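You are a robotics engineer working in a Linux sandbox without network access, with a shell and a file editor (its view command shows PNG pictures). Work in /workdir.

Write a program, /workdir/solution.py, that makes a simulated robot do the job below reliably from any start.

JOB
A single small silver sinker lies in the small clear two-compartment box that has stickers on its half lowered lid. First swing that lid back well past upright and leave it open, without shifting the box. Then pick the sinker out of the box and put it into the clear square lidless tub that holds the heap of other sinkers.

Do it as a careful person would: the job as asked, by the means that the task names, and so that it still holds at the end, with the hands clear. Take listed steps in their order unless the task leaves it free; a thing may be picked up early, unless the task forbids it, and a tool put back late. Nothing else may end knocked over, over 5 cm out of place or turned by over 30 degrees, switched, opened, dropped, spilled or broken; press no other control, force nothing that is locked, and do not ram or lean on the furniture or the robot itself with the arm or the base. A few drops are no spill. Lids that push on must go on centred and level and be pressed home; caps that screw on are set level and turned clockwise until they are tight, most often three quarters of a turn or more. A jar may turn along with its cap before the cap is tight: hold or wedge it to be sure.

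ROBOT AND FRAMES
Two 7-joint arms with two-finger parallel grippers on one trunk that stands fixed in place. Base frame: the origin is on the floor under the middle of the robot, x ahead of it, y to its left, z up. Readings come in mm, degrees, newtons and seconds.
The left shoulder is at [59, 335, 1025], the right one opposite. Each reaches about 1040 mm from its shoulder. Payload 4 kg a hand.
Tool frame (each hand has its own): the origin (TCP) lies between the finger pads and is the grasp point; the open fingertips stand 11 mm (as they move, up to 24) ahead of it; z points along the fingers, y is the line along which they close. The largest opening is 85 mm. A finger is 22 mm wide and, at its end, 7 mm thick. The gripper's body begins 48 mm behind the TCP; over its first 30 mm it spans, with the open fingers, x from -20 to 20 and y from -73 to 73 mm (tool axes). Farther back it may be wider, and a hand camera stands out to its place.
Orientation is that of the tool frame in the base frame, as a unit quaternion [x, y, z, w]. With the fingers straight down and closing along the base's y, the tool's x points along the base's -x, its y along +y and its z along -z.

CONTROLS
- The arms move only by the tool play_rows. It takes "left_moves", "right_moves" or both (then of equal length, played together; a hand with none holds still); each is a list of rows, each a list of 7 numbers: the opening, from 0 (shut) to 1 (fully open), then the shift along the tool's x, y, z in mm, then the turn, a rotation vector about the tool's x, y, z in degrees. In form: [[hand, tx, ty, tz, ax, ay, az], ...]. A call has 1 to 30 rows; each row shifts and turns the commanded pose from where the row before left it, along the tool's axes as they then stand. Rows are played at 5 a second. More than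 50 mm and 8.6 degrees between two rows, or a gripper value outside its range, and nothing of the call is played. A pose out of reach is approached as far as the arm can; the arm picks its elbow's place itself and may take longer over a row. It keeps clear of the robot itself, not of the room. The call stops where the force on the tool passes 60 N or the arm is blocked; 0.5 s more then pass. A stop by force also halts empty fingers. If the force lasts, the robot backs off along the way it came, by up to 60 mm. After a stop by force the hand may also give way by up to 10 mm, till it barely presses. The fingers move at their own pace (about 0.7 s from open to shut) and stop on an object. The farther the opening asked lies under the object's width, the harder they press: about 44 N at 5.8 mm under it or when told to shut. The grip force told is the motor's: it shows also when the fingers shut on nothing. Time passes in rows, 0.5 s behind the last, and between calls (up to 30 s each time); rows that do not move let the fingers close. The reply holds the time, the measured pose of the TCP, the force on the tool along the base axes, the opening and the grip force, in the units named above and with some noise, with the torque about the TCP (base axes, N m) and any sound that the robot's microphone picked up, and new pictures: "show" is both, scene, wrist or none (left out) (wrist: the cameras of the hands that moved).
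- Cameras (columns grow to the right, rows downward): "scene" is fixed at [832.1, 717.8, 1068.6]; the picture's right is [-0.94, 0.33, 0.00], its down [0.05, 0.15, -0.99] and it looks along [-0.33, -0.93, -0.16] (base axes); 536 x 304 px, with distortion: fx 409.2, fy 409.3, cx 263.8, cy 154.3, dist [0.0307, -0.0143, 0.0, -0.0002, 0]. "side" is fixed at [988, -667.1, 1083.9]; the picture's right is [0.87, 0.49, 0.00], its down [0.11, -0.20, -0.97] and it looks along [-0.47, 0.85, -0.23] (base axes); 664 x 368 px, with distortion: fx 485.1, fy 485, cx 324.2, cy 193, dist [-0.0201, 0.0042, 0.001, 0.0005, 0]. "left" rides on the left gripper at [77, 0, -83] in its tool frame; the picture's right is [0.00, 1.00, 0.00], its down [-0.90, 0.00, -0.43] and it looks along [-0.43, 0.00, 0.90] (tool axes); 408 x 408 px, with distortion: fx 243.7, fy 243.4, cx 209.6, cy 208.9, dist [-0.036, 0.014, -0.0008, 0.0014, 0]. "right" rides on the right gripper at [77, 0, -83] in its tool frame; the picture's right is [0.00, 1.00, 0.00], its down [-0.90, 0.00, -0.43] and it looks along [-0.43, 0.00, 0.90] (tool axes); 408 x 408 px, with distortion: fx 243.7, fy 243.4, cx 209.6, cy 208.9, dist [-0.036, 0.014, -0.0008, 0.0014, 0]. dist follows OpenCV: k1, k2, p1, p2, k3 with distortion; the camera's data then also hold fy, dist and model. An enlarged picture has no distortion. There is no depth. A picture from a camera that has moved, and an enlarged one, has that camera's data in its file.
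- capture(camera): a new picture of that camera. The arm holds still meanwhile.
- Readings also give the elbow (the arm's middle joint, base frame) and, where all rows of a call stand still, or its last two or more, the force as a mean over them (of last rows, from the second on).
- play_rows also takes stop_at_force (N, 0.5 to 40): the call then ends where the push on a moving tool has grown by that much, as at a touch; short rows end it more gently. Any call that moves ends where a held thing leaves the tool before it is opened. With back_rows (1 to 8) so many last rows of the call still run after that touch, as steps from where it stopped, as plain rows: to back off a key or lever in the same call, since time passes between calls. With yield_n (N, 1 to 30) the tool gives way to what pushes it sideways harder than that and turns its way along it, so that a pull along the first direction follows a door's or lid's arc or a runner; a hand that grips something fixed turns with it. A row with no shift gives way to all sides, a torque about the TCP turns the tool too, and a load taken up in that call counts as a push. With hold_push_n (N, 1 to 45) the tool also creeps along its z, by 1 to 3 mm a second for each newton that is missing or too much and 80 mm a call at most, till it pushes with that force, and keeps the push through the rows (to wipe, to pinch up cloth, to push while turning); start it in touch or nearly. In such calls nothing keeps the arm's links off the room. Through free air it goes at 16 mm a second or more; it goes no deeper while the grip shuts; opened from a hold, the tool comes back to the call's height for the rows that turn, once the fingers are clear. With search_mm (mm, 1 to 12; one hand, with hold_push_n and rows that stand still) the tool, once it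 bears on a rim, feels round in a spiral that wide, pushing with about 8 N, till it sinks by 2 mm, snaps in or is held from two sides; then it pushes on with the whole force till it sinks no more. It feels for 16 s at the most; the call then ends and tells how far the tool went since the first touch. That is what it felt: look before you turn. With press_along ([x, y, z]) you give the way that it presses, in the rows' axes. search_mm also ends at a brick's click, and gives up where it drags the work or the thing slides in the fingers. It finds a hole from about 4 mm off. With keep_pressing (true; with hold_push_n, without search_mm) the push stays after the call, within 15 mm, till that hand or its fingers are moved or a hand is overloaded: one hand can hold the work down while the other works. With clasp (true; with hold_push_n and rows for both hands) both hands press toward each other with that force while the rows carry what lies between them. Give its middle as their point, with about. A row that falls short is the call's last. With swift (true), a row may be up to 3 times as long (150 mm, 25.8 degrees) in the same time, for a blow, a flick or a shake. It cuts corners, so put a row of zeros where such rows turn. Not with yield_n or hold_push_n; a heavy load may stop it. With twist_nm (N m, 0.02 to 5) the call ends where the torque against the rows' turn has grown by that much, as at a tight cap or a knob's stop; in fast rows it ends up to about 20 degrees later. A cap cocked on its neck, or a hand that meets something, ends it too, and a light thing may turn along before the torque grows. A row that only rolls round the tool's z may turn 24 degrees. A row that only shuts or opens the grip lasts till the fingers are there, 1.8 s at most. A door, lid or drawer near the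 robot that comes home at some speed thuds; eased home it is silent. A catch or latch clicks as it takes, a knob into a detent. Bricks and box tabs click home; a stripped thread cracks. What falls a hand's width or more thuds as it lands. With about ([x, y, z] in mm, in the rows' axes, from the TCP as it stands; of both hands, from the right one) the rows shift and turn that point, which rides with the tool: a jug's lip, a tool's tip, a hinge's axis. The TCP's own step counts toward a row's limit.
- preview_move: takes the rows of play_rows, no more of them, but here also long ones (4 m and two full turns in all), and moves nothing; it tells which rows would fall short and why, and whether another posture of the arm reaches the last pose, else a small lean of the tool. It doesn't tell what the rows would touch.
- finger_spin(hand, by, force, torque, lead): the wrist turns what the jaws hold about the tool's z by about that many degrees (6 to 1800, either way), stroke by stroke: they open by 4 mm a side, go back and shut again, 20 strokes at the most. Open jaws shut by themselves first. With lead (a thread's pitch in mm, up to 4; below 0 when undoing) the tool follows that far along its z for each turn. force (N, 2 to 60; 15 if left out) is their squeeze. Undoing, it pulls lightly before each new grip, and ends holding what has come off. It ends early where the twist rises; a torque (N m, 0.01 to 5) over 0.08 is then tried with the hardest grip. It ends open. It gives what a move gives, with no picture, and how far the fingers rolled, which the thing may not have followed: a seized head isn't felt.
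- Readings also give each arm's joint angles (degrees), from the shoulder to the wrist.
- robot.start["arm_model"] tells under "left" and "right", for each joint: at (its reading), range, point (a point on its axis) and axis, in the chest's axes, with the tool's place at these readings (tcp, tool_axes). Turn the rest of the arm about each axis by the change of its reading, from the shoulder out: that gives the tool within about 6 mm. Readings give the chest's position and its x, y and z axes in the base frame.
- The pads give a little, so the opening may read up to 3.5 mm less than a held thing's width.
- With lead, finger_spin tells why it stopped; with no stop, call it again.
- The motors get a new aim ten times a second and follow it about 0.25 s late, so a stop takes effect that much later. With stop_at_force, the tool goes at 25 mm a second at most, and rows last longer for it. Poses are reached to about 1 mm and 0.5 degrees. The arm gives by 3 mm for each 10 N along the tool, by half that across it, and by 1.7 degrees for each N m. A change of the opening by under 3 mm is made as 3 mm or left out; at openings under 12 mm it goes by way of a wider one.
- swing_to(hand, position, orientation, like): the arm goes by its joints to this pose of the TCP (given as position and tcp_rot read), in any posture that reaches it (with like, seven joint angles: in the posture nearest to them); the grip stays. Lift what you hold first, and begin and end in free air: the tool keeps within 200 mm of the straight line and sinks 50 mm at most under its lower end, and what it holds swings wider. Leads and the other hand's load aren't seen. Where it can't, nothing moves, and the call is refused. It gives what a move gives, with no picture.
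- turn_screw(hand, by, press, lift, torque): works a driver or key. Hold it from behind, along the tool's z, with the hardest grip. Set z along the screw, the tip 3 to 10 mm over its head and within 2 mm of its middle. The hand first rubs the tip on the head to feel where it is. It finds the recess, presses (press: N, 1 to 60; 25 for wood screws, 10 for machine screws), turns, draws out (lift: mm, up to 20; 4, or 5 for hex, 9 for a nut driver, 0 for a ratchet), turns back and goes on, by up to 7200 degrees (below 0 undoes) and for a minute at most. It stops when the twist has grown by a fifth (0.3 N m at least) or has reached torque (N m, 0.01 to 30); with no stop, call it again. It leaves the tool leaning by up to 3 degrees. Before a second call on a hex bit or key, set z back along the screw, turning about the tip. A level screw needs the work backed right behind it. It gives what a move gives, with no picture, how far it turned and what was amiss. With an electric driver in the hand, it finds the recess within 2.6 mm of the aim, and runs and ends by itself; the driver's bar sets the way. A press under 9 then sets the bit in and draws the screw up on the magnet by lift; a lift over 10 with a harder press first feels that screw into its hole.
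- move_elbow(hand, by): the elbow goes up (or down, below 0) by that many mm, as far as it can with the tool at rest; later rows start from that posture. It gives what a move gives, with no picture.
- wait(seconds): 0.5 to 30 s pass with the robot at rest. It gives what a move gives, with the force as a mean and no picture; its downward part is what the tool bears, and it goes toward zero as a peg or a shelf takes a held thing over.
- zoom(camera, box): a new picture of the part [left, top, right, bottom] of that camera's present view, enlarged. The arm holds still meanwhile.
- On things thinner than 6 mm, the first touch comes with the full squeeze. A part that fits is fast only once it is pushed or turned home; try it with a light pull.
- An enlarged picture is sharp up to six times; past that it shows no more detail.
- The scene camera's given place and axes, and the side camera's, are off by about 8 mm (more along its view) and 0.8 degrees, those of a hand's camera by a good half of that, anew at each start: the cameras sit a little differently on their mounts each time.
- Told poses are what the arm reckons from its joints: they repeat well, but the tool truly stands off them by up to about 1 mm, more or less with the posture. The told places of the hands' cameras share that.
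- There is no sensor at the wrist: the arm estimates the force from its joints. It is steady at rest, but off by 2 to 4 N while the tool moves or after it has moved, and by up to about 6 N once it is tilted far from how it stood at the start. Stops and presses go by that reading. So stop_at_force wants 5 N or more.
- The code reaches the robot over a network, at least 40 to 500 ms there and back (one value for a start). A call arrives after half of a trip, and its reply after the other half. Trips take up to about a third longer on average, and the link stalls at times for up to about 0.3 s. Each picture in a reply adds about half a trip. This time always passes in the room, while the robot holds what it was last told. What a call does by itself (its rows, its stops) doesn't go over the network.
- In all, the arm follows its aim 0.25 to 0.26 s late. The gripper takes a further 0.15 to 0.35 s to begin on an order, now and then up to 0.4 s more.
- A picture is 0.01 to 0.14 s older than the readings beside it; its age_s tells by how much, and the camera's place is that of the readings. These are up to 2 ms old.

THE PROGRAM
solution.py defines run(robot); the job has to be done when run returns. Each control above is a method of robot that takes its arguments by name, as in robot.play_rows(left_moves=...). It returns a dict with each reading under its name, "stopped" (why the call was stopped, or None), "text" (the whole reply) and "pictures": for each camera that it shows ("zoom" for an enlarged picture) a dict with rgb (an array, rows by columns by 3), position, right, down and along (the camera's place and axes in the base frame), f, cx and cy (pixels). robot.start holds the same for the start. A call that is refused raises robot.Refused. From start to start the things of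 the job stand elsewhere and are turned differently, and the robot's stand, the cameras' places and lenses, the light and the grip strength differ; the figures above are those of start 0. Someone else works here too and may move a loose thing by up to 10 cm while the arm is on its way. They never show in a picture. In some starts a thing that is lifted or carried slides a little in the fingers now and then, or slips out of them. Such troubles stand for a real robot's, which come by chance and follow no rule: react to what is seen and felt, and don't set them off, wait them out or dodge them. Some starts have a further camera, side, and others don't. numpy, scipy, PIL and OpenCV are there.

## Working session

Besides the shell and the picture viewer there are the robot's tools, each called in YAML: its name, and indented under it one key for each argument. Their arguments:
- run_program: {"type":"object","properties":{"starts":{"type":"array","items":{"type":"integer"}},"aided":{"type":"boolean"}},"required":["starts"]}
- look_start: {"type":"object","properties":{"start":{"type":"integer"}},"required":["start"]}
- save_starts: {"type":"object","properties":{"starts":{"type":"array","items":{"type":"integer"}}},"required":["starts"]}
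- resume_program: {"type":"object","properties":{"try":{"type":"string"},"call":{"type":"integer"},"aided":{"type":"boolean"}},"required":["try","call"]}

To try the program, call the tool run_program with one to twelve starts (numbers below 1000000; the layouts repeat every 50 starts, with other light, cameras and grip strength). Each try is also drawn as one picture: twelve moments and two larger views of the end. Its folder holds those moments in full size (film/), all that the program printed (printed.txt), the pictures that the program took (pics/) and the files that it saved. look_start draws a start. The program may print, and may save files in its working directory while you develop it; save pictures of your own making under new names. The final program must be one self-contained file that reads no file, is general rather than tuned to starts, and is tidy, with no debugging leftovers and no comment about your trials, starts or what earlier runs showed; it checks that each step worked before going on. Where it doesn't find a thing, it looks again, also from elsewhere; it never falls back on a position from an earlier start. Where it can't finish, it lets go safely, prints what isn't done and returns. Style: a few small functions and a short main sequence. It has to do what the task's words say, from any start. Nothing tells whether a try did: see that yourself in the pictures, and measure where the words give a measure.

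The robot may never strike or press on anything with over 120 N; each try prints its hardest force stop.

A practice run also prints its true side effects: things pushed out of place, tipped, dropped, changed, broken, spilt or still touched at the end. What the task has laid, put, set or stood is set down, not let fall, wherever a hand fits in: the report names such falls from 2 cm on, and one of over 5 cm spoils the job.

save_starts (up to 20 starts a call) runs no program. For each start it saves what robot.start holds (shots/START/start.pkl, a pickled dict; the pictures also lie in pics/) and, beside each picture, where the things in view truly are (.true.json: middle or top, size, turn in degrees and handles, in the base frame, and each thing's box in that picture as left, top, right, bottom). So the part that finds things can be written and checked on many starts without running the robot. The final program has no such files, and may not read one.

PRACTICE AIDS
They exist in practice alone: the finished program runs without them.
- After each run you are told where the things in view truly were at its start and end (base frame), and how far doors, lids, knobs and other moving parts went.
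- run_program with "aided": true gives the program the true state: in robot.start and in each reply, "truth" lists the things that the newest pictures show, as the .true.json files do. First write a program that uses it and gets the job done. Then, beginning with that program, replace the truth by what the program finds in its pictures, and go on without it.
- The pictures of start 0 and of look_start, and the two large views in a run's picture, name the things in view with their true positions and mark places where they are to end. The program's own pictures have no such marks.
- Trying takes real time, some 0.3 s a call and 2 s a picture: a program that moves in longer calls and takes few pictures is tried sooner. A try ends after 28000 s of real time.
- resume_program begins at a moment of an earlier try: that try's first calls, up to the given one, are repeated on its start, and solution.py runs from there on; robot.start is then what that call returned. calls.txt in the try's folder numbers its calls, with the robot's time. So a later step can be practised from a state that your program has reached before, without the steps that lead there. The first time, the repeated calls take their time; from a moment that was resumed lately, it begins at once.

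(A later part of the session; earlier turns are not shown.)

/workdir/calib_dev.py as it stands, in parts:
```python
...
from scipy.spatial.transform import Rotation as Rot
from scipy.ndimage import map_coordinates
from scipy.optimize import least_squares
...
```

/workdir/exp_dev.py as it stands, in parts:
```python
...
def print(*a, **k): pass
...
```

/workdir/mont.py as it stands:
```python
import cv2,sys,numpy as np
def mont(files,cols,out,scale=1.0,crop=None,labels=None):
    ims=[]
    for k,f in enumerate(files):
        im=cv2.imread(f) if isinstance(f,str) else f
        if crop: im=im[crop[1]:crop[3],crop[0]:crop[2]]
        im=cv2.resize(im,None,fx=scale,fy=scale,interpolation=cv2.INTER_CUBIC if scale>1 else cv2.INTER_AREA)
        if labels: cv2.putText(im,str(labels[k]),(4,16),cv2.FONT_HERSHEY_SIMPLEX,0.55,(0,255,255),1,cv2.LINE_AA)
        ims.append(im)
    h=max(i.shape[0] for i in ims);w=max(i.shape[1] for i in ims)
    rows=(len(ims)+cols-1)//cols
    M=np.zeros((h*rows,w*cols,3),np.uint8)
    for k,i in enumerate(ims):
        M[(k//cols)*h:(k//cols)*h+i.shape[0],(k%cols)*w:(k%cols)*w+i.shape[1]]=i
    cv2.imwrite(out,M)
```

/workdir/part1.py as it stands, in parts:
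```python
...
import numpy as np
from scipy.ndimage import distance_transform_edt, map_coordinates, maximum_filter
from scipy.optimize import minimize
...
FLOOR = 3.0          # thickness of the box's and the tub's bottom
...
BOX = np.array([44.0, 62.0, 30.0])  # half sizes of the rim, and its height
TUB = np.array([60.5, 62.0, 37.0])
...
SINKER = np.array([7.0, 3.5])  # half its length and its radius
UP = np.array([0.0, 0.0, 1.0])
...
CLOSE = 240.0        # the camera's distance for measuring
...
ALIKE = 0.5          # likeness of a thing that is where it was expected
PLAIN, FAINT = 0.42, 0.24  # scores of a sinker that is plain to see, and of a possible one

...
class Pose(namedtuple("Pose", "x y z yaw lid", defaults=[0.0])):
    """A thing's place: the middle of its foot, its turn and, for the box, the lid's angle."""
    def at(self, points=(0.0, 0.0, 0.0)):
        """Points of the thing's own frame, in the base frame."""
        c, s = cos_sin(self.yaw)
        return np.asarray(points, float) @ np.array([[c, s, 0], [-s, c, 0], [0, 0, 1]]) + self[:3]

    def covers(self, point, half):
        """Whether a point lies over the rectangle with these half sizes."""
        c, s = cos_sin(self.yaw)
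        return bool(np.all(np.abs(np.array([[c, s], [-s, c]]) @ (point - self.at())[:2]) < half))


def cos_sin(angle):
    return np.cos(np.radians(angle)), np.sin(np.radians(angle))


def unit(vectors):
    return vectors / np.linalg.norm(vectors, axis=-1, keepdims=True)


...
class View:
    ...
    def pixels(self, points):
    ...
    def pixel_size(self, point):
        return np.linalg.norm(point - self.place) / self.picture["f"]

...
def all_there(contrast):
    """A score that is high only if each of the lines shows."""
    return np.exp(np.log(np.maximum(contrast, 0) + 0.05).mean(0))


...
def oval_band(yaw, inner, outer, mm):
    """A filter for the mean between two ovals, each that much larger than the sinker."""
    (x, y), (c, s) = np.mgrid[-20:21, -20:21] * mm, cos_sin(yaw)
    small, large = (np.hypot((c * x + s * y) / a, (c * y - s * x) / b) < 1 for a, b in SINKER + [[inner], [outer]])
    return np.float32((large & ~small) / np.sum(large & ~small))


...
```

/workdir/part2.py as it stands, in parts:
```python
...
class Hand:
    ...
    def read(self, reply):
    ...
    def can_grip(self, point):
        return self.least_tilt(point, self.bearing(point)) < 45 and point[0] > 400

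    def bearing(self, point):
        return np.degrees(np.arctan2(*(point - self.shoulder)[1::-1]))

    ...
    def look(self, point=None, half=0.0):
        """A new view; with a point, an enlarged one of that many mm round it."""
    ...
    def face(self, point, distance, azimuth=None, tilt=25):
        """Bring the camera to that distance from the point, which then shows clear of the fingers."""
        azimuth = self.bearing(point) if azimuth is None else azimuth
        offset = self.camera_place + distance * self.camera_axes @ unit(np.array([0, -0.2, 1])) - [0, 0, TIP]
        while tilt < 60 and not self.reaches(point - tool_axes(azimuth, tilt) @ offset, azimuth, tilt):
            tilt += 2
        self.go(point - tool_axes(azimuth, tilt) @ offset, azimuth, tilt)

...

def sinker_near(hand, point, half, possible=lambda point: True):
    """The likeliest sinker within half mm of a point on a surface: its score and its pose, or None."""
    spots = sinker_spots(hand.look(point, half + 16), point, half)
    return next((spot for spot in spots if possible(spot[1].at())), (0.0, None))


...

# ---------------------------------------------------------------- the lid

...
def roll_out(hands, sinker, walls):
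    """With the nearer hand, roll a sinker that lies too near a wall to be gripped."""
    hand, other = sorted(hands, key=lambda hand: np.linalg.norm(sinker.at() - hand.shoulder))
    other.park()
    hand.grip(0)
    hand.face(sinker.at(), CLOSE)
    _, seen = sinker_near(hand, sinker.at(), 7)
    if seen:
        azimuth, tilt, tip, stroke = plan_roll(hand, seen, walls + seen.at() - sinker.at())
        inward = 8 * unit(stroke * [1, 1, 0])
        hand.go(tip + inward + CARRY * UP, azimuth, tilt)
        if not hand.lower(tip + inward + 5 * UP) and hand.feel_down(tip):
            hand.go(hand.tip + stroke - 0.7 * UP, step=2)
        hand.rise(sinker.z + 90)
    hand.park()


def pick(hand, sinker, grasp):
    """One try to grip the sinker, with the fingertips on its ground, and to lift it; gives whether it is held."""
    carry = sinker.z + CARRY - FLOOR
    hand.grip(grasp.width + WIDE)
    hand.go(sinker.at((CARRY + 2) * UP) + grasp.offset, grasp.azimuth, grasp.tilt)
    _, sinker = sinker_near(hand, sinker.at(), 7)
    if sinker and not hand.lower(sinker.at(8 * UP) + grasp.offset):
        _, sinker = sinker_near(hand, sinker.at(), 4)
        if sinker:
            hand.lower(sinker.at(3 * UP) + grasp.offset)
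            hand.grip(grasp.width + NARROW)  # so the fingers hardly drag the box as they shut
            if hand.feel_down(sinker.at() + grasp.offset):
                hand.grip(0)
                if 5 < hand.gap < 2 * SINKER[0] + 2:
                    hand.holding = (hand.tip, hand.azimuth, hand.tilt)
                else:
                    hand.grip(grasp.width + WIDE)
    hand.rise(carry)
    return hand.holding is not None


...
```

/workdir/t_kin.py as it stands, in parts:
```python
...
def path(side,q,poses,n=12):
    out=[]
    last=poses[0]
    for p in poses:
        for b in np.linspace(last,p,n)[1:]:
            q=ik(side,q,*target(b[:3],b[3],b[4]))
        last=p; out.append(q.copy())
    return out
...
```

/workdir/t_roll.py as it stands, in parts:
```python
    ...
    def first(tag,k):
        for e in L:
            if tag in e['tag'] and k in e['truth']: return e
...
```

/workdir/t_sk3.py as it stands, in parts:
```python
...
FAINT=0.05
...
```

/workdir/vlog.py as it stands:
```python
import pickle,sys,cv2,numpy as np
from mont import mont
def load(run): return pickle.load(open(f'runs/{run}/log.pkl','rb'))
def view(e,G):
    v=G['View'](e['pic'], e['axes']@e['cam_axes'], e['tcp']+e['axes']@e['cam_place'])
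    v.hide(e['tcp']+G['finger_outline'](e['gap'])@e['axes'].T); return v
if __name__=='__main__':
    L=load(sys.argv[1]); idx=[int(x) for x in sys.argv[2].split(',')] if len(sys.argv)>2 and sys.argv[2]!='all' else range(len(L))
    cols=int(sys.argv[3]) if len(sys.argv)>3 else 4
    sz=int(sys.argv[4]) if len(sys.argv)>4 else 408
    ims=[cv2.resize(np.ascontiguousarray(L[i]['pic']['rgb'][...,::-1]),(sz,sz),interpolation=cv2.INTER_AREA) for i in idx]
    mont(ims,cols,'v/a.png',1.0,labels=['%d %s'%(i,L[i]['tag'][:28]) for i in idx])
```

resume_program:
  try: "021_start161"
  call: 18
  aided: true

```text
start 161: the program crashed; ended at 86 s after 23 calls; force stops 0; side effects: box left is still touched; picture: runs/028_start161/film.png
truly, at the start (base frame, mm): labelled sorting box lid middle [817.0, 120.0, 826.0], turned to 44.9 degrees (shut 0.0, open 182.0); spare sinker middle [800.0, 87.0, 767.0], turned -90.0 degrees; sinker tub middle [789.0, -73.0, 778.0], turned -3.0 degrees; sinker middle [745.0, -67.0, 767.0], turned -126.0 degrees; sinker middle [754.0, -82.0, 767.0], turned 179.0 degrees; sinker middle [765.0, -112.0, 767.0], turned -78.0 degrees; sinker middle [765.0, -96.0, 767.0], turned 64.0 degrees; sinker middle [746.0, -48.0, 767.0], turned -115.0 degrees; sinker middle [756.0, -59.0, 767.0], turned -43.0 degrees; sinker middle [777.0, -115.0, 767.0], turned -129.0 degrees; sinker middle [776.0, -102.0, 767.0], turned 26.0 degrees; sinker middle [767.0, -73.0, 767.0], turned -61.0 degrees; sinker middle [784.0, -123.0, 767.0], turned 26.0 degrees; sinker middle [776.0, -88.0, 767.0], turned 118.0 degrees; sinker middle [758.0, -37.0, 767.0], turned -130.0 degrees; sinker middle [765.0, -47.0, 767.0], turned -107.0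 degrees
truly, at the end (base frame, mm): labelled sorting box lid middle [818.0, 120.0, 826.0], turned to 44.7 degrees (shut 0.0, open 182.0); spare sinker middle [801.0, 87.0, 767.0], turned -90.0 degrees; sinker tub middle [789.0, -73.0, 778.0], turned -3.0 degrees; labelled sorting box middle [801.0, 120.0, 775.0], turned -90.0 degrees; sinker middle [773.0, -27.0, 767.0], turned 36.0 degrees; sinker middle [784.0, -29.0, 767.0], turned 67.0 degrees; sinker middle [797.0, -29.0, 767.0], turned -14.0 degrees; sinker middle [758.0, -37.0, 767.0], turned -130.0 degrees; sinker middle [794.0, -40.0, 767.0], turned 147.0 degrees; sinker middle [765.0, -47.0, 767.0], turned -107.0 degrees; sinker middle [746.0, -48.0, 767.0], turned -115.0 degrees; sinker middle [780.0, -46.0, 767.0], turned 9.0 degrees; sinker middle [806.0, -47.0, 767.0], turned -150.0 degrees; sinker middle [787.0, -53.0, 767.0], turned -166.0 degrees; sinker middle [756.0, -59.0, 767.0], turned -43.0 degrees; sinker middle [810.0, -55.0, 767.0], turned -170.0 degrees
truly, parts that move: labelled sorting box lid turns from 0 (shut) to 182 (open) degrees: 44.9 at the start, 44.7 to 44.9 on the way, 44.7 at the end
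, 1.8, 6.8] FR [-0.1, -1.6, 1.1] lid 44.9 [846.0, 120.0, 790.0] box [800.0, 120.0, 775.0] -90.0 0 sk [800.0, 87.0, 767.0]
   down 6 L [753.3, 163.1, 815.8] FL [-1.6, 2.1, 9.1] FR [-0.1, -1.5, 1.1] lid 44.8 [846.0, 119.0, 790.0] box [800.0, 120.0, 775.0] -90.0 0 sk [801.0, 87.0, 767.0]
   back L [752.5, 163.2, 816.0] FL [1.4, -0.7, 1.1] FR [-0.1, -1.5, 0.9] lid 44.8 [846.0, 120.0, 790.0] box [799.0, 120.0, 775.0] -90.0 0 sk [800.0, 87.0, 767.0]
time: 78.0
left_position: [753.3, 163.3, 815.3]
left_tcp_rot: [0.798, -0.464, 0.332, 0.191]
left_contact_force: [0.8, -1.1, 9.3]
left_mean force: [0.56, -0.68, 8.36]
left_still pressing with: 10
left_ft_torque: [0.32, 0.11, -0.09]
left_finger_gap: 0.0
left_grip_force: 13.5
left_joint angles: [-32.1, 89.7, -88.7, 74.0, 71.7, 46.6, 25.7]
left_elbow: [410.2, 563.0, 1033.9]
right_position: [469.0, -334.9, 1046.7]
right_tcp_rot: [0.976, 0.002, 0.216, 0.0]
right_contact_force: [-0.1, -1.6, 0.9]
right_mean force: [-0.07, -1.57, 0.98]
right_ft_torque: [0.09, 0.16, -0.09]
right_finger_gap: 85.2
right_g
   kept L [753.5, 163.3, 815.3] FL [1.4, -0.9, 9.4] FR [-0.1, -1.5, 1.0] lid 44.8 [847.0, 119.0, 790.0] box [801.0, 119.0, 775.0] -90.0 0 sk [801.0, 87.0, 767.0]
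   kept L [753.6, 163.5, 815.3] FL [2.4, -0.8, 9.3] FR [-0.1, -1.5, 1.0] lid 44.7 [847.0, 120.0, 790.0] box [801.0, 120.0, 775.0] -90.0 0 sk [801.0, 87.0, 767.0]
      REFUSED play_rows 1.0023529411764707 is not a number from 0 to 1
Traceback (most recent call last):
  File "solution.py", line 907, in run
    hand.go(hand.tip + [0, 0, 10]); _st(robot, 'other moved')
    ~~~~~~~^^^^^^^^^^^^^^^^^^^^^^^
  File "solution.py", line 407, in go
    stopped = self.follow([pose], step)
  File "solution.py", line 399, in follow
    stopped = self.play(rows[first:first + 30], **options)
  File "solution.py", line 381, in play
    reply = self.robot.play_rows(**{self.name + "_moves": [[self.opening / FULL_GAP, *row] for row in rows]}, **options)
  File "solution.py", line 819, in g
    try: r = f(**kw)
             ~^^^^^^
Refused: 1.0023529411764707 is not a number from 0 to 1
```

```bash
cd /workdir && cat part1.py part2.py devlog.py > solution.py && cat > mk_sk.py <<'EOF'
import sys,glob,os,pickle,re,numpy as np
exec(open('part1.py').read()); exec(open('part2.py').read())
from vlog import *
MANUAL={'021_start161':(765,86,-89,789,-73,-3),'021_start150':(750,37,-90,698,-131,-149),'021_start172':(750,87,-90,658,-78,-33),'021_start182':(750,87,-90,714,-53,-124)}
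if os.path.exists('manual.py'): exec(open('manual.py').read())
D=[]
for r in [r for a in sys.argv[1:] for r in sorted(glob.glob('runs/'+a))]:
    if not os.path.exists(r+'/log.pkl'): continue
    L=load(os.path.basename(r)); tub=None; seen=set(); last=None
    if r[5:] in MANUAL:
        m=MANUAL[r[5:]]; last=dict(centre=[m[0],m[1],767],yaw=m[2]); tub=Pose(m[3],m[4],778,m[5])
    for i,e in enumerate(L):
        if 'tub' in e['truth']: t=e['truth']['tub']; tub=Pose(*t['centre'],t['yaw'])
        last=e['truth'].get('sinker',last)
        if not e['args'] or last is None: continue
        mid,half=e['args']; key=(tuple(np.round(np.array(mid)[:2]/20)),int(half),round(np.degrees(np.arctan2(e['axes'][0,1],-e['axes'][1,1]))/15),tuple(last['centre']),round(e['tcp'][2]/20))
        if key in seen: continue
        seen.add(key); D.append(dict(run=r[5:],i=i,e={k:e[k] for k in ('pic','axes','tcp','cam_axes','cam_place','gap')},mid=np.array(mid),half=half-16,T=last,tub=tub))
pickle.dump(D,open('v/sk.pkl','wb')); print(len(D))
import collections; print(collections.Counter(d['run'] for d in D)); print(collections.Counter(d['half'] for d in D))
EOF
python mk_sk.py '0*'
```

```text
188
Counter({'020_start109': 28, '020_start124': 14, '009_start13': 6, '020_start133': 5, '007_start34': 4, '008_start2': 4, '007_start1': 3, '008_start0': 3, '008_start3': 3, '008_start4': 3, '008_start5': 3, '008_start6': 3, '008_start7': 3, '008_start8': 3, '009_start10': 3, '009_start11': 3, '009_start12': 3, '009_start14': 3, '009_start15': 3, '009_start16': 3, '009_start17': 3, '009_start18': 3, '009_start19': 3, '009_start20': 3, '009_start9': 3, '010_start13': 3, '010_start20': 3, '010_start21': 3, '010_start23': 3, '010_start24': 3, '010_start25': 3, '010_start26': 3, '010_start27': 3, '010_start28':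 3, '010_start29': 3, '010_start30': 3, '011_start113': 3, '011_start22': 3, '011_start24': 3, '011_start27': 3, '011_start31': 3, '011_start32': 3, '011_start77': 3, '019_start133': 3, '021_start150': 3, '021_start161': 3, '021_start172': 3, '021_start182': 3, '011_start33': 1})
Counter({66: 74, 7: 45, 4: 24, 5: 23, np.float64(62.0): 11, 12: 11})
```

```bash
cd /workdir && cat > t_thumb.py <<'EOF'
import sys,pickle,numpy as np
exec(open('part1.py').read())
from vlog import view
from mont import mont
D=pickle.load(open('v/sk.pkl','rb'))
sel=eval(sys.argv[1])
ims=[];lab=[]
for k,d in enumerate(D):
    if not sel(d): continue
    v=view(d['e'],globals()); c=np.array(d['T']['centre'],float); u,w=v.pixels(c)
    if not (20<u<388 and 20<w<388) or np.abs(c-d['mid'])[:2].max()>max(d['half'],9): continue
    r=14/v.pixel_size(c); M=np.array([[60/r,0,60-u*60/r],[0,60/r,60-w*60/r]])
    ims.append(cv2.warpAffine(np.ascontiguousarray(v.picture['rgb'][...,::-1]),M,(120,120),flags=cv2.INTER_CUBIC)); lab.append(str(k))
mont(ims,13,'v/a.png',1.0,labels=lab); print(len(ims))
EOF
python t_thumb.py 'lambda d: d["half"]>30'
```

```text
62
```

View /workdir/v/a.png

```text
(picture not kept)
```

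```bash
cd /workdir && python t_thumb.py 'lambda d: d["half"]<30' && cp v/a.png v/b.png
```

```text
95
```

View /workdir/v/b.png

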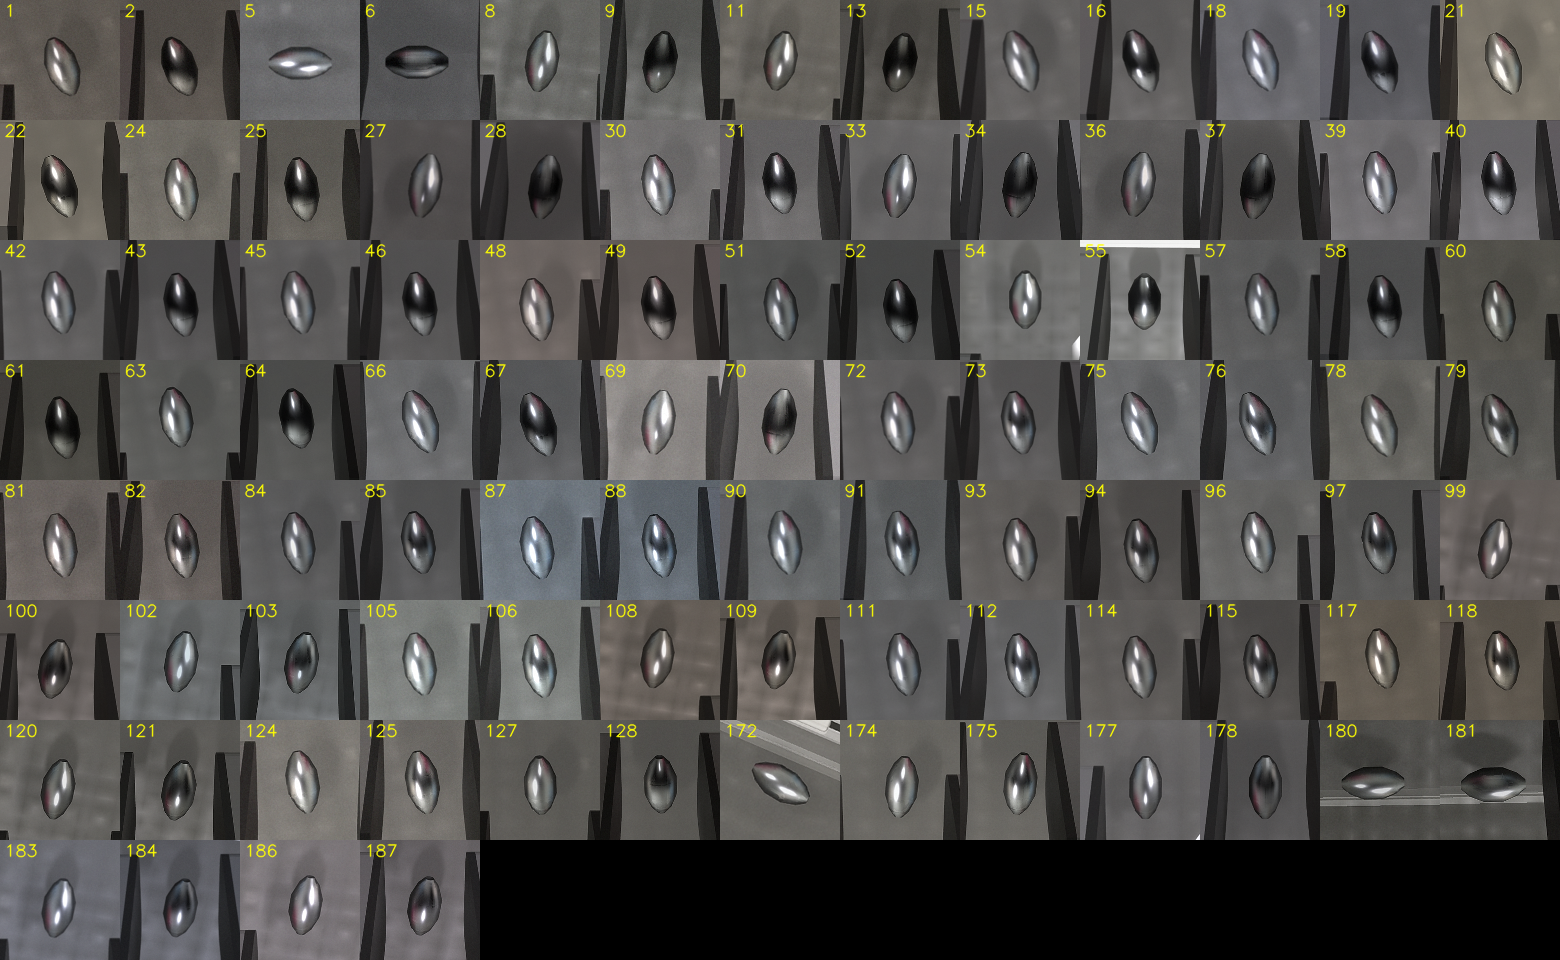

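```bash
cd /workdir && cat > v/d2.py <<'EOF'
EPS=0.04; W=0.35; RAD=np.array([7.0,3.7]); CORE=0.12; PW=0.5; POW=1.0; INN=0.7
def oval(yaw, mm):
    (x, y), (c, s) = np.mgrid[-20:21, -20:21] * mm, cos_sin(yaw)
    reach = np.hypot((c * x + s * y) / RAD[0], (c * y - s * x) / RAD[1])
    normal = np.array(np.gradient(reach, mm)); steep = np.linalg.norm(normal, axis=0) + 1e-9
    band = np.exp(-0.5 * ((reach - 1) / steep / W) ** 2)
    return normal / steep * band / band.sum(), (reach < INN) / np.sum(reach < INN)
def sinker_spots(view, middle, half, mm=0.5):
    points, plan = view.plan(middle + SINKER[1] * UP, half + 12, mm)
    slope = np.nan_to_num(np.gradient(plan, mm)); steep = np.linalg.norm(slope, axis=0)
    ways, shading = slope / (steep + EPS), np.tanh(steep / CORE)
    yaws, scores = np.arange(0, 180, 10), []
    for yaw in yaws:
        normal, body = oval(yaw, mm)
        outline = sum(cv2.filter2D(ways[i], -1, normal[i]) for i in (0, 1))
        scores.append(outline * np.abs(cv2.filter2D(shading, -1, body)) ** PW)
    best, yaw = np.max(scores, 0), yaws[np.argmax(scores, 0)]
    peaks = (best == maximum_filter(best, 21)) & (np.abs(points - middle)[..., :2].max(-1) <= half) & (best > FAINT)
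    return sorted(((best[i, j], Pose(*points[i, j, :2], middle[2], yaw[i, j])) for i, j in np.argwhere(peaks)), reverse=True)
EOF
echo OLD; touch v/none.py; python t_sk3.py v/none.py; echo NEW; python t_sk3.py v/d2.py '' -v
```

```text
OLD
4 24 true [0.58 0.59 0.6  0.6  0.6  0.63] med 0.71 false [0.   0.   0.   0.   0.   0.44] err mean [0.12 0.05 0.17] max [ 0.99  2.63 10.  ]
5 23 true [0.61 0.7  0.72 0.75 0.76 0.77] med 0.81 false [0. 0. 0. 0. 0. 0.] err mean [-0.06 -0.36 -0.13] max [1.09 2.54 1.  ]
7 45 true [0.   0.38 0.4  0.42 0.43 0.43] med 0.59 false [0.   0.   0.16 0.16 0.21 0.41] err mean [ 0.02 -0.19 -0.32] max [1.35 2.63 4.  ]
12 11 true [0.46 0.48 0.54 0.55 0.56 0.57] med 0.57 false [0. 0. 0. 0. 0. 0.] err mean [-0.07 -0.37  0.  ] max [1.06 2.04 0.  ]
62.0 11 true [0.49 0.49 0.53 0.54 0.54 0.55] med 0.55 false [0.12 0.13 0.15 0.15 0.15 0.18] err mean [-0.02 -0.35  0.  ] max [2.12 1.36 0.  ]
66 74 true [0.   0.16 0.26 0.27 0.28 0.29] med 0.56 false [0.26 0.39 0.42 0.42 0.42 0.49] err mean [-0.63  0.77 -0.78] max [ 2.97  2.63 16.  ]
24s
NEW
4 24 true [0.33 0.34 0.35 0.35 0.36 0.36] med 0.42 false [0. 0. 0. 0. 0. 0.] err mean [-0.14  1.07 12.78] max [ 1.49  3.98 38.  ]
5 23 true [0.53 0.53 0.54 0.54 0.56 0.56] med 0.58 false [0. 0. 0. 0. 0. 0.] err mean [-0.3  -0.51  1.61] max [ 1.56  3.54 20.  ]
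7 45 true [0.29 0.3  0.32 0.32 0.32 0.33] med 0.36 false [0.18 0.21 0.21 0.23 0.24 0.31] err mean [0.26 0.05 2.82] max [ 3.53  3.66 21.  ]
12 11 true [0.31 0.32 0.33 0.35 0.36 0.37] med 0.37 false [0.   0.   0.   0.   0.   0.14] err mean [ 0.23 -0.17  1.  ] max [ 2.44  2.05 20.  ]
62.0 11 true [0.3  0.3  0.32 0.32 0.34 0.34] med 0.34 false [0.3  0.3  0.31 0.31 0.33 0.35] err mean [  2.71   0.06 -13.64] max [ 5.13  1.36 20.  ]
66 74 true [0.   0.28 0.29 0.3  0.3  0.31] med 0.34 false [0.39 0.41 0.45 0.45 0.46 0.53] err mean [ 0.57  0.39 -4.74] max [ 5.33  3.89 23.  ]
35 009_start11 8 66 [  0.     0.32    nan    nan    nan 845.03 183.4 ]
77 010_start21 8 66 [  0.28   0.31  -1.04   1.73  10.   842.46   8.73]
129 020_start109 9 66 [  0.29   0.33  -2.83   3.89 -18.   842.17  55.89]
127 019_start133 3 7 [ 0.29  0.    0.1   0.91 18.    0.    0.  ]
51 009_start15 9 7 [ 0.3   0.    0.35 -1.32 10.    0.    0.  ]
56 009_start17 8 66 [  0.3    0.29   3.09  -0.55 -20.   710.09   9.45]
136 020_start109 17 66 [  0.34   0.53   0.67   2.39   2.   927.67 -29.61]
168 020_start124 21 66 [   nan   0.46    nan    nan    nan 583.7  132.5 ]
137 020_start109 18 66 [   nan   0.45    nan    nan    nan 846.17 161.39]
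133 020_start109 14 66 [  0.4    0.45   0.17  -0.61   2.   846.17  94.89]
165 020_start124 18 66 [   nan   0.41    nan    nan    nan 797.2  111.5 ]
164 020_start124 17 66 [   nan   0.39    nan    nan    nan 871.2  -80.5 ]
140 020_start109 21 66 [   nan   0.39    nan    nan    nan 633.67 185.89]
144 020_start109 25 66 [   nan   0.39    nan    nan    nan 633.17 -13.61]
19s
```

```bash
cd /workdir && cat v/d1.py; cat > v/d3.py <<'EOF'
EPS=0.05; RAD=np.array([7.3,3.9]); CORE=0.15; PW=1.0; K=3; INN=0.7; N=24; TOL=3; BL=0.4
def sinker_spots(view, middle, half, mm=0.4):
    points, plan = view.plan(middle + SINKER[1] * UP, mm * round((half + 10) / mm), mm)
    slope = np.nan_to_num(np.gradient(plan, mm)); steep = np.linalg.norm(slope, axis=0)
    ways, shading = slope / (steep + EPS), np.tanh(steep / CORE)
    turns = np.arange(N) * 360 / N
    normals = np.array(cos_sin(turns)).T
    edges = [maximum_filter(np.maximum(np.tensordot(n, ways, 1), 0) ** K, TOL) for n in normals]
    yaws, scores = turns[:N // 2], []
    (x, y) = np.mgrid[-20:21, -20:21] * mm
    for yaw in yaws:
        c, s = cos_sin(yaw); R = np.array([[c, -s], [s, c]])
        local = normals @ R
        rim = (local * RAD ** 2 / np.linalg.norm(local * RAD, axis=1, keepdims=True)) @ R.T
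        outline = np.mean([np.roll(e, -np.rint(p / mm).astype(int), (0, 1)) for e, p in zip(edges, rim)], 0)
        body = np.float32(np.hypot((c * x + s * y) / RAD[0], (c * y - s * x) / RAD[1]) < INN)
        scores.append(outline * np.abs(cv2.filter2D(shading, -1, body / body.sum())) ** PW)
    best, yaw = np.max(scores, 0), yaws[np.argmax(scores, 0)]
    peaks = (best == maximum_filter(best, 21)) & (np.abs(points - middle)[..., :2].max(-1) <= half) & (best > FAINT)
    return sorted(((best[i, j], Pose(*points[i, j, :2], middle[2], yaw[i, j])) for i, j in np.argwhere(peaks)), reverse=True)
EOF
python t_sk3.py v/d3.py '' -v
```

```text
IN=(-1.0,0.0); OUT=(0.5,1.5); SC=0.15; K=8; EPS=0.05; ABS=False
def oval_band(yaw, inner, outer, mm, sector=None):
    (x, y), (c, s) = np.mgrid[-18:19, -18:19] * mm, cos_sin(yaw)
    x, y = c * x + s * y, c * y - s * x
    small, large = (np.hypot(x / a, y / b) < 1 for a, b in SINKER + [[inner], [outer]])
    band = large & ~small
    if sector is not None:
        band &= np.rint(np.arctan2(y / SINKER[1], x / SINKER[0]) * K / 2 / np.pi) % K == sector
    return np.float32(band / band.sum())
def sinker_spots(view, middle, half, mm=0.5):
    points, plan = view.plan(middle + SINKER[1] * UP, half + 12, mm)
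    seen = np.isfinite(plan)
    plan = np.nan_to_num(plan[tuple(distance_transform_edt(~seen, return_distances=False, return_indices=True))])
    low = cv2.erode(plan, np.ones((2, 2)))
    yaws, scores = np.arange(0, 180, 10), []
    for yaw in yaws:
        steps = np.array([cv2.filter2D(plan, -1, oval_band(yaw, *OUT, mm, k) - oval_band(yaw, *IN, mm, k)) for k in range(K)])
        if ABS: steps=np.abs(steps)
        scores.append(np.exp(np.log(np.maximum(np.tanh(steps / SC), 0) + EPS).mean(0)))
    best, yaw = np.max(scores, 0)*seen, yaws[np.argmax(scores, 0)]
    peaks = (best == maximum_filter(best, 21)) & (np.abs(points - middle)[..., :2].max(-1) <= half) & (best > FAINT)
    return sorted(((best[i, j], Pose(*points[i, j, :2], middle[2], yaw[i, j])) for i, j in np.argwhere(peaks)), reverse=True)
4 24 true [0.69 0.7  0.7  0.7  0.7  0.71] med 0.73 false [0. 0. 0. 0. 0. 0.] err mean [-0.03 -0.08  0.17] max [0.75 2.23 6.  ]
5 23 true [0.66 0.7  0.71 0.74 0.74 0.74] med 0.76 false [0. 0. 0. 0. 0. 0.] err mean [-0.22 -0.48 -0.13] max [1.16 2.44 1.  ]
7 45 true [0.61 0.63 0.63 0.63 0.63 0.64] med 0.67 false [0.07 0.08 0.08 0.09 0.09 0.17] err mean [-0.02 -0.2   0.18] max [1.43 2.63 7.  ]
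12 11 true [0.61 0.62 0.62 0.65 0.68 0.68] med 0.68 false [0.   0.   0.   0.   0.   0.06] err mean [-0.05 -0.59  0.  ] max [1.06 2.24 0.  ]
62.0 11 true [0.38 0.42 0.44 0.47 0.49 0.5 ] med 0.50 false [0.21 0.22 0.22 0.23 0.25 0.26] err mean [-0.29 -0.53  0.  ] max [2.82 1.26 0.  ]
66 74 true [0.22 0.31 0.35 0.35 0.36 0.41] med 0.55 false [0.25 0.25 0.25 0.31 0.32 0.36] err mean [-0.9   0.51  0.45] max [3.33 2.33 9.  ]
136 020_start109 17 66 [  0.22   0.32   0.27   2.19   2.   927.47 -29.81]
161 020_start124 14 66 [  0.31   0.22  -1.1    0.8    6.   794.3   18.6 ]
166 020_start124 19 66 [  0.35   0.21  -1.9    1.6    6.   800.7   46.6 ]
167 020_start124 20 66 [  0.35   0.22  -0.7   -0.4    6.   802.3   19.8 ]
157 020_start124 9 66 [  0.36   0.2   -1.5    0.4    6.   711.9    7.4 ]
14 008_start3 8 62.0 [  0.38   0.2    0.65  -0.05   0.   763.85 -42.65]
133 020_start109 14 66 [  0.59   0.36  -2.13   1.79   2.   840.27  68.19]
136 020_start109 17 66 [  0.22   0.32   0.27   2.19   2.   927.47 -29.81]
137 020_start109 18 66 [   nan   0.31    nan    nan    nan 841.47 162.99]
0 007_start1 8 62.0 [  0.5    0.26   0.14  -1.26   0.   662.34  56.94]
23 008_start6 8 62.0 [  0.56   0.25  -1.01  -0.94   0.   712.59   7.26]
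146 020_start109 27 66 [   nan   0.25    nan    nan    nan 643.47 -89.41]
138 020_start109 19 66 [  0.63   0.25  -2.53   1.79   2.   845.47 116.19]
62 009_start19 8 66 [  0.55   0.25  -0.46   0.96   0.   663.14   9.16]
23s
```

```bash
cd /workdir && sed -e 's/outline = np.mean(\(\[.*\]\), 0)/outline = MEAN(np.array(\1))/' v/d3.py > v/d4.py && echo "MEAN = lambda a: a.mean(0)" >> v/d4.py && for o in "EPS=0.03" "EPS=0.02;K=5" "EPS=0.03;MEAN=lambda a: np.exp(np.log(a+0.05).mean(0))" "EPS=0.02;K=6;MEAN=lambda a: np.exp(np.log(a+0.05).mean(0))" "EPS=0.02;K=6;CORE=0.1;MEAN=lambda a: np.exp(np.log(a+0.1).mean(0))" "EPS=0.02;K=6;RAD=np.array([7.5,4.1]);MEAN=lambda a: np.exp(np.log(a+0.1).mean(0))"; do echo "== $o"; python t_sk3.py v/d4.py "$o" | cut -c1-150 | grep -v -e '^5 ' -e '^12 '; done
```

```text
== EPS=0.03
4 24 true [0.76 0.76 0.76 0.77 0.77 0.77] med 0.79 false [0. 0. 0. 0. 0. 0.] err mean [-0.03 -0.08 -0.48] max [0.75 2.23 9.  ]
7 45 true [0.67 0.69 0.7  0.7  0.7  0.71] med 0.74 false [0.1  0.11 0.12 0.12 0.13 0.21] err mean [-0.04 -0.24 -0.21] max [1.43 2.63 8.  ]
62.0 11 true [0.48 0.53 0.53 0.56 0.58 0.59] med 0.59 false [0.26 0.26 0.26 0.27 0.29 0.3 ] err mean [-0.29 -0.53  0.  ] max [2.82 1.26 0.  ]
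66 74 true [0.   0.39 0.44 0.45 0.46 0.51] med 0.63 false [0.29 0.3  0.31 0.37 0.4  0.42] err mean [-0.99  0.46  0.42] max [3.77 2.33 9.  ]
19s
== EPS=0.02;K=5
4 24 true [0.73 0.73 0.74 0.74 0.74 0.75] med 0.77 false [0. 0. 0. 0. 0. 0.] err mean [-0.08 -0.1   0.17] max [0.75 2.23 6.  ]
7 45 true [0.65 0.67 0.67 0.67 0.68 0.68] med 0.72 false [0.05 0.08 0.09 0.1  0.1  0.17] err mean [-0.04 -0.25  0.18] max [1.43 2.63 7.  ]
62.0 11 true [0.45 0.49 0.5  0.53 0.55 0.55] med 0.55 false [0.22 0.22 0.23 0.24 0.27 0.27] err mean [-0.25 -0.57  0.  ] max [2.82 1.26 0.  ]
66 74 true [0.23 0.36 0.41 0.41 0.42 0.47] med 0.60 false [0.26 0.26 0.26 0.32 0.33 0.38] err mean [-0.9   0.51  0.75] max [3.33 2.33 9.  ]
19s
== EPS=0.03;MEAN=lambda a: np.exp(np.log(a+0.05).mean(0))
4 24 true [0.79 0.79 0.8  0.8  0.8  0.81] med 0.83 false [0.  0.  0.  0.  0.  0.1] err mean [ 0.01 -0.12 -0.48] max [0.75 2.23 9.  ]
7 45 true [0.69 0.7  0.73 0.74 0.74 0.74] med 0.78 false [0.08 0.1  0.11 0.12 0.13 0.18] err mean [-0.04 -0.26 -0.21] max [1.43 2.63 8.  ]
62.0 11 true [0.45 0.53 0.53 0.56 0.59 0.61] med 0.61 false [0.19 0.19 0.19 0.2  0.22 0.23] err mean [-0.33 -0.64  0.  ] max [2.82 1.26 0.  ]
66 74 true [0.22 0.35 0.39 0.39 0.45 0.5 ] med 0.63 false [0.27 0.28 0.31 0.35 0.37 0.4 ] err mean [-0.79  0.39 -0.14] max [ 4.27  2.33 58.  ]
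39s
== EPS=0.02;K=6;MEAN=lambda a: np.exp(np.log(a+0.05).mean(0))
4 24 true [0.72 0.73 0.73 0.73 0.74 0.75] med 0.78 false [0.   0.   0.   0.   0.   0.06] err mean [-0.03 -0.12 -0.48] max [0.75 2.23 9.  ]
7 45 true [0.63 0.64 0.67 0.68 0.68 0.68] med 0.72 false [0.   0.07 0.07 0.08 0.08 0.12] err mean [-0.06 -0.26 -0.21] max [1.43 2.63 8.  ]
62.0 11 true [0.36 0.42 0.45 0.46 0.51 0.51] med 0.51 false [0.14 0.14 0.14 0.15 0.17 0.18] err mean [-0.36 -0.57  0.  ] max [2.82 1.26 0.  ]
66 74 true [0.16 0.25 0.31 0.32 0.36 0.39] med 0.56 false [0.19 0.19 0.21 0.23 0.28 0.29] err mean [-0.85  0.48  0.75] max [3.33 2.33 9.  ]
42s
== EPS=0.02;K=6;CORE=0.1;MEAN=lambda a: np.exp(np.log(a+0.1).mean(0))
4 24 true [0.8  0.8  0.81 0.81 0.82 0.83] med 0.85 false [0.   0.   0.   0.   0.   0.11] err mean [-0.08 -0.12 -0.48] max [1.11 2.23 9.  ]
7 45 true [0.72 0.74 0.75 0.76 0.76 0.76] med 0.81 false [0.09 0.11 0.13 0.13 0.14 0.19] err mean [-0.09 -0.26 -0.21] max [1.55 2.63 8.  ]
62.0 11 true [0.45 0.51 0.54 0.55 0.59 0.59] med 0.59 false [0.21 0.21 0.21 0.23 0.25 0.26] err mean [-0.33 -0.57  0.  ] max [2.82 1.26 0.  ]
66 74 true [0.22 0.34 0.4  0.41 0.44 0.48] med 0.65 false [0.27 0.28 0.28 0.3  0.36 0.38] err mean [-0.74  0.44 -0.43] max [ 4.27  2.33 58.  ]
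33s
== EPS=0.02;K=6;RAD=np.array([7.5,4.1]);MEAN=lambda a: np.exp(np.log(a+0.1).mean(0))
4 24 true [0.78 0.78 0.78 0.79 0.8  0.81] med 0.84 false [0.   0.   0.   0.   0.   0.09] err mean [-0.01 -0.17  0.17] max [1.11 2.23 6.  ]
7 45 true [0.69 0.7  0.72 0.72 0.72 0.72] med 0.78 false [0.07 0.1  0.1  0.11 0.11 0.19] err mean [-0.14 -0.1   0.18] max [1.37 2.63 7.  ]
62.0 11 true [0.44 0.49 0.5  0.51 0.55 0.57] med 0.57 false [0.19 0.19 0.19 0.2  0.21 0.22] err mean [-0.33 -0.43  0.  ] max [2.82 1.26 0.  ]
66 74 true [0.2  0.3  0.38 0.39 0.42 0.46] med 0.61 false [0.23 0.23 0.26 0.29 0.31 0.34] err mean [-0.84  0.54  1.04] max [2.97 2.59 7.  ]
30s
```

```bash
cd /workdir && cp part1.py v/part1_old.py && cp part2.py v/part2_old.py && python - <<'EOF'
s=open('part1.py').read()
i=s.index('def oval_band(')
s=s[:i]+'''def sinker_spots(view, middle, half, mm=0.4):
    """Shaded ovals with a dark, closed outline within half mm of a point on a surface, the best first."""
    points, plan = view.plan(middle + SINKER[1] * UP, half + 10, mm)
    slope = np.nan_to_num(np.gradient(plan, mm))
    steep = np.linalg.norm(slope, axis=0)
    normals = np.column_stack(cos_sin(np.arange(0, 360, 10)))
    edges = [maximum_filter(np.tensordot(n, slope, 1).clip(0) / (steep + 0.02), 3) ** 6 for n in normals]
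    yaws, scores = np.arange(0, 180, 10), []
    for c, s in zip(*cos_sin(yaws)):
        oval = np.array([[c, -s], [s, c]]) * (SINKER + 0.35) / mm  # turns the unit circle into the outline
        rim = np.rint(unit(normals @ oval) @ oval.T).astype(int)   # where the outline faces along each normal
        outline = all_there(np.array([np.roll(edge, -spot, (0, 1)) for edge, spot in zip(edges, rim)]))
        body = np.linalg.norm(np.tensordot(np.linalg.inv(oval), np.mgrid[-15:16, -15:16], 1), axis=0) < 0.7
        scores.append(outline * cv2.filter2D(np.tanh(steep / 0.15), -1, body / body.sum()))
    best, yaw = np.max(scores, 0), yaws[np.argmax(scores, 0)]
    peaks = (best == maximum_filter(best, 21)) & (np.abs(points - middle)[..., :2].max(-1) <= half) & (best > FAINT)
    spots = [(best[i, j], Pose(*points[i, j, :2], middle[2], yaw[i, j])) for i, j in np.argwhere(peaks)]
    return sorted(spots, reverse=True)
'''
s=s.replace('from scipy.ndimage import distance_transform_edt, map_coordinates','from scipy.ndimage import map_coordinates')
s=s.replace('PLAIN, FAINT = 0.42, 0.24','PLAIN, FAINT = 0.42, 0.14')
open('part1.py','w').write(s)
s=open('part2.py').read()
i=s.index('def sinker_near('); j=s.index('# ---------------------------------------------------------------- the lid')
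s=s[:i]+'''def sinker_near(hand, point, half=7):
    """The sinker's pose if an enlarged picture shows it within half mm of a point on a surface, else None."""
    spots = sinker_spots(hand.look(point, half + 16), point, half)
    return next((pose for score, pose in spots if score > PLAIN), None)


def find_sinker(hand, box, tub, last):
    """Look in the box from several sides, then over the table round where the sinker last was."""
    def in_box(point):
        return box.covers(point, BOX[:2] - 2)

    def on_table(point):
        return not in_box(point) and not tub.covers(point, TUB[:2] - 3) and hand.can_grip(point)

    shifts = sorted(np.mgrid[-180:181:90, -180:181:90].reshape(2, -1).T, key=np.linalg.norm)
    looks = [(box.at(FLOOR * UP), hand.bearing(box.at()) + turn, in_box) for turn in (0, -35, 35)]
    looks += [(np.r_[last[:2] + shift, box.z], None, on_table) for shift in shifts[:21]]
    for point, azimuth, possible in looks:
        if hand.can_grip(point):
            hand.face(point, CLOSE + 20, azimuth)
            spots = [pose.at() for _, pose in sinker_spots(hand.look(point, 82), point, 66) if possible(pose.at())]
            for spot in spots[:3]:
                sinker = sinker_near(hand, spot)
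                if sinker and possible(sinker.at()):
                    return sinker
    return None


'''+s[j:]
s=s.replace("_, seen = sinker_near(hand, sinker.at(), 7)","seen = sinker_near(hand, sinker.at())")
s=s.replace("_, sinker = sinker_near(hand, sinker.at(), 7)","sinker = sinker_near(hand, sinker.at())")
s=s.replace("_, sinker = sinker_near(hand, sinker.at(), 4)","sinker = sinker_near(hand, sinker.at(), 4)")
open('part2.py','w').write(s)
EOF
python t_sk3.py v/none.py '' -v | cut -c1-160; grep -n "sinker_near" part2.py
```

```text
4 24 true [0.72 0.76 0.77 0.77 0.78 0.78] med 0.79 false [0.   0.   0.   0.   0.   0.07] err mean [-0.04 -0.18 -0.26] max [0.95 2.43 4.  ]
5 23 true [0.68 0.75 0.75 0.76 0.77 0.77] med 0.81 false [0. 0. 0. 0. 0. 0.] err mean [-0.32 -0.51 -0.13] max [1.36 2.64 1.  ]
7 45 true [0.66 0.67 0.67 0.67 0.68 0.68] med 0.72 false [0.   0.07 0.07 0.07 0.08 0.13] err mean [-0.08 -0.25 -0.34] max [1.23 2.43 4.  ]
12 11 true [0.58 0.64 0.67 0.69 0.74 0.74] med 0.74 false [0. 0. 0. 0. 0. 0.] err mean [-0.13 -0.59  0.  ] max [1.06 2.24 0.  ]
62.0 11 true [0.37 0.44 0.44 0.45 0.5  0.5 ] med 0.50 false [0.14 0.14 0.15 0.15 0.15 0.19] err mean [-0.25 -0.57  0.  ] max [2.02 1.26 0.  ]
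66 74 true [0.17 0.25 0.28 0.31 0.36 0.4 ] med 0.56 false [0.2  0.2  0.2  0.23 0.27 0.28] err mean [-0.95  0.53  0.06] max [ 3.37  2.99 16.  ]
136 020_start109 17 66 [  0.17   0.28   0.27   2.99  12.   927.47 -30.21]
161 020_start124 14 66 [  0.25   0.15  -1.1    0.8   16.   794.7   48.2 ]
166 020_start124 19 66 [  0.28   0.15  -1.5    1.6   -4.   791.9    5.8 ]
167 020_start124 20 66 [  0.31   0.15  -0.7   -0.8   -4.   797.9  123.4 ]
157 020_start124 9 66 [  0.36   0.14  -1.9    0.4   -4.   712.7    7.  ]
14 008_start3 8 62.0 [  0.37   0.13   0.25  -0.05   0.   851.85  78.55]
136 020_start109 17 66 [  0.17   0.28   0.27   2.99  12.   927.47 -30.21]
133 020_start109 14 66 [  0.62   0.27  -2.53   1.79   2.   840.27  68.19]
137 020_start109 18 66 [   nan   0.23    nan    nan    nan 841.07 161.79]
145 020_start109 26 66 [   nan   0.2     nan    nan    nan 635.07 275.79]
168 020_start124 21 66 [  nan   0.2   nan   nan   nan 584.3 131.8]
146 020_start109 27 66 [   nan   0.2     nan    nan    nan 643.47 -89.01]
150 020_start109 51 66 [   nan   0.2     nan    nan    nan 900.66 -36.66]
0 007_start1 8 62.0 [  0.5    0.19  -0.26  -1.26   0.   661.94  56.14]
54s
202:def sinker_near(hand, point, half=7):
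224:                sinker = sinker_near(hand, spot)
356:    seen = sinker_near(hand, sinker.at())
372:    sinker = sinker_near(hand, sinker.at())
374:        sinker = sinker_near(hand, sinker.at(), 4)
```

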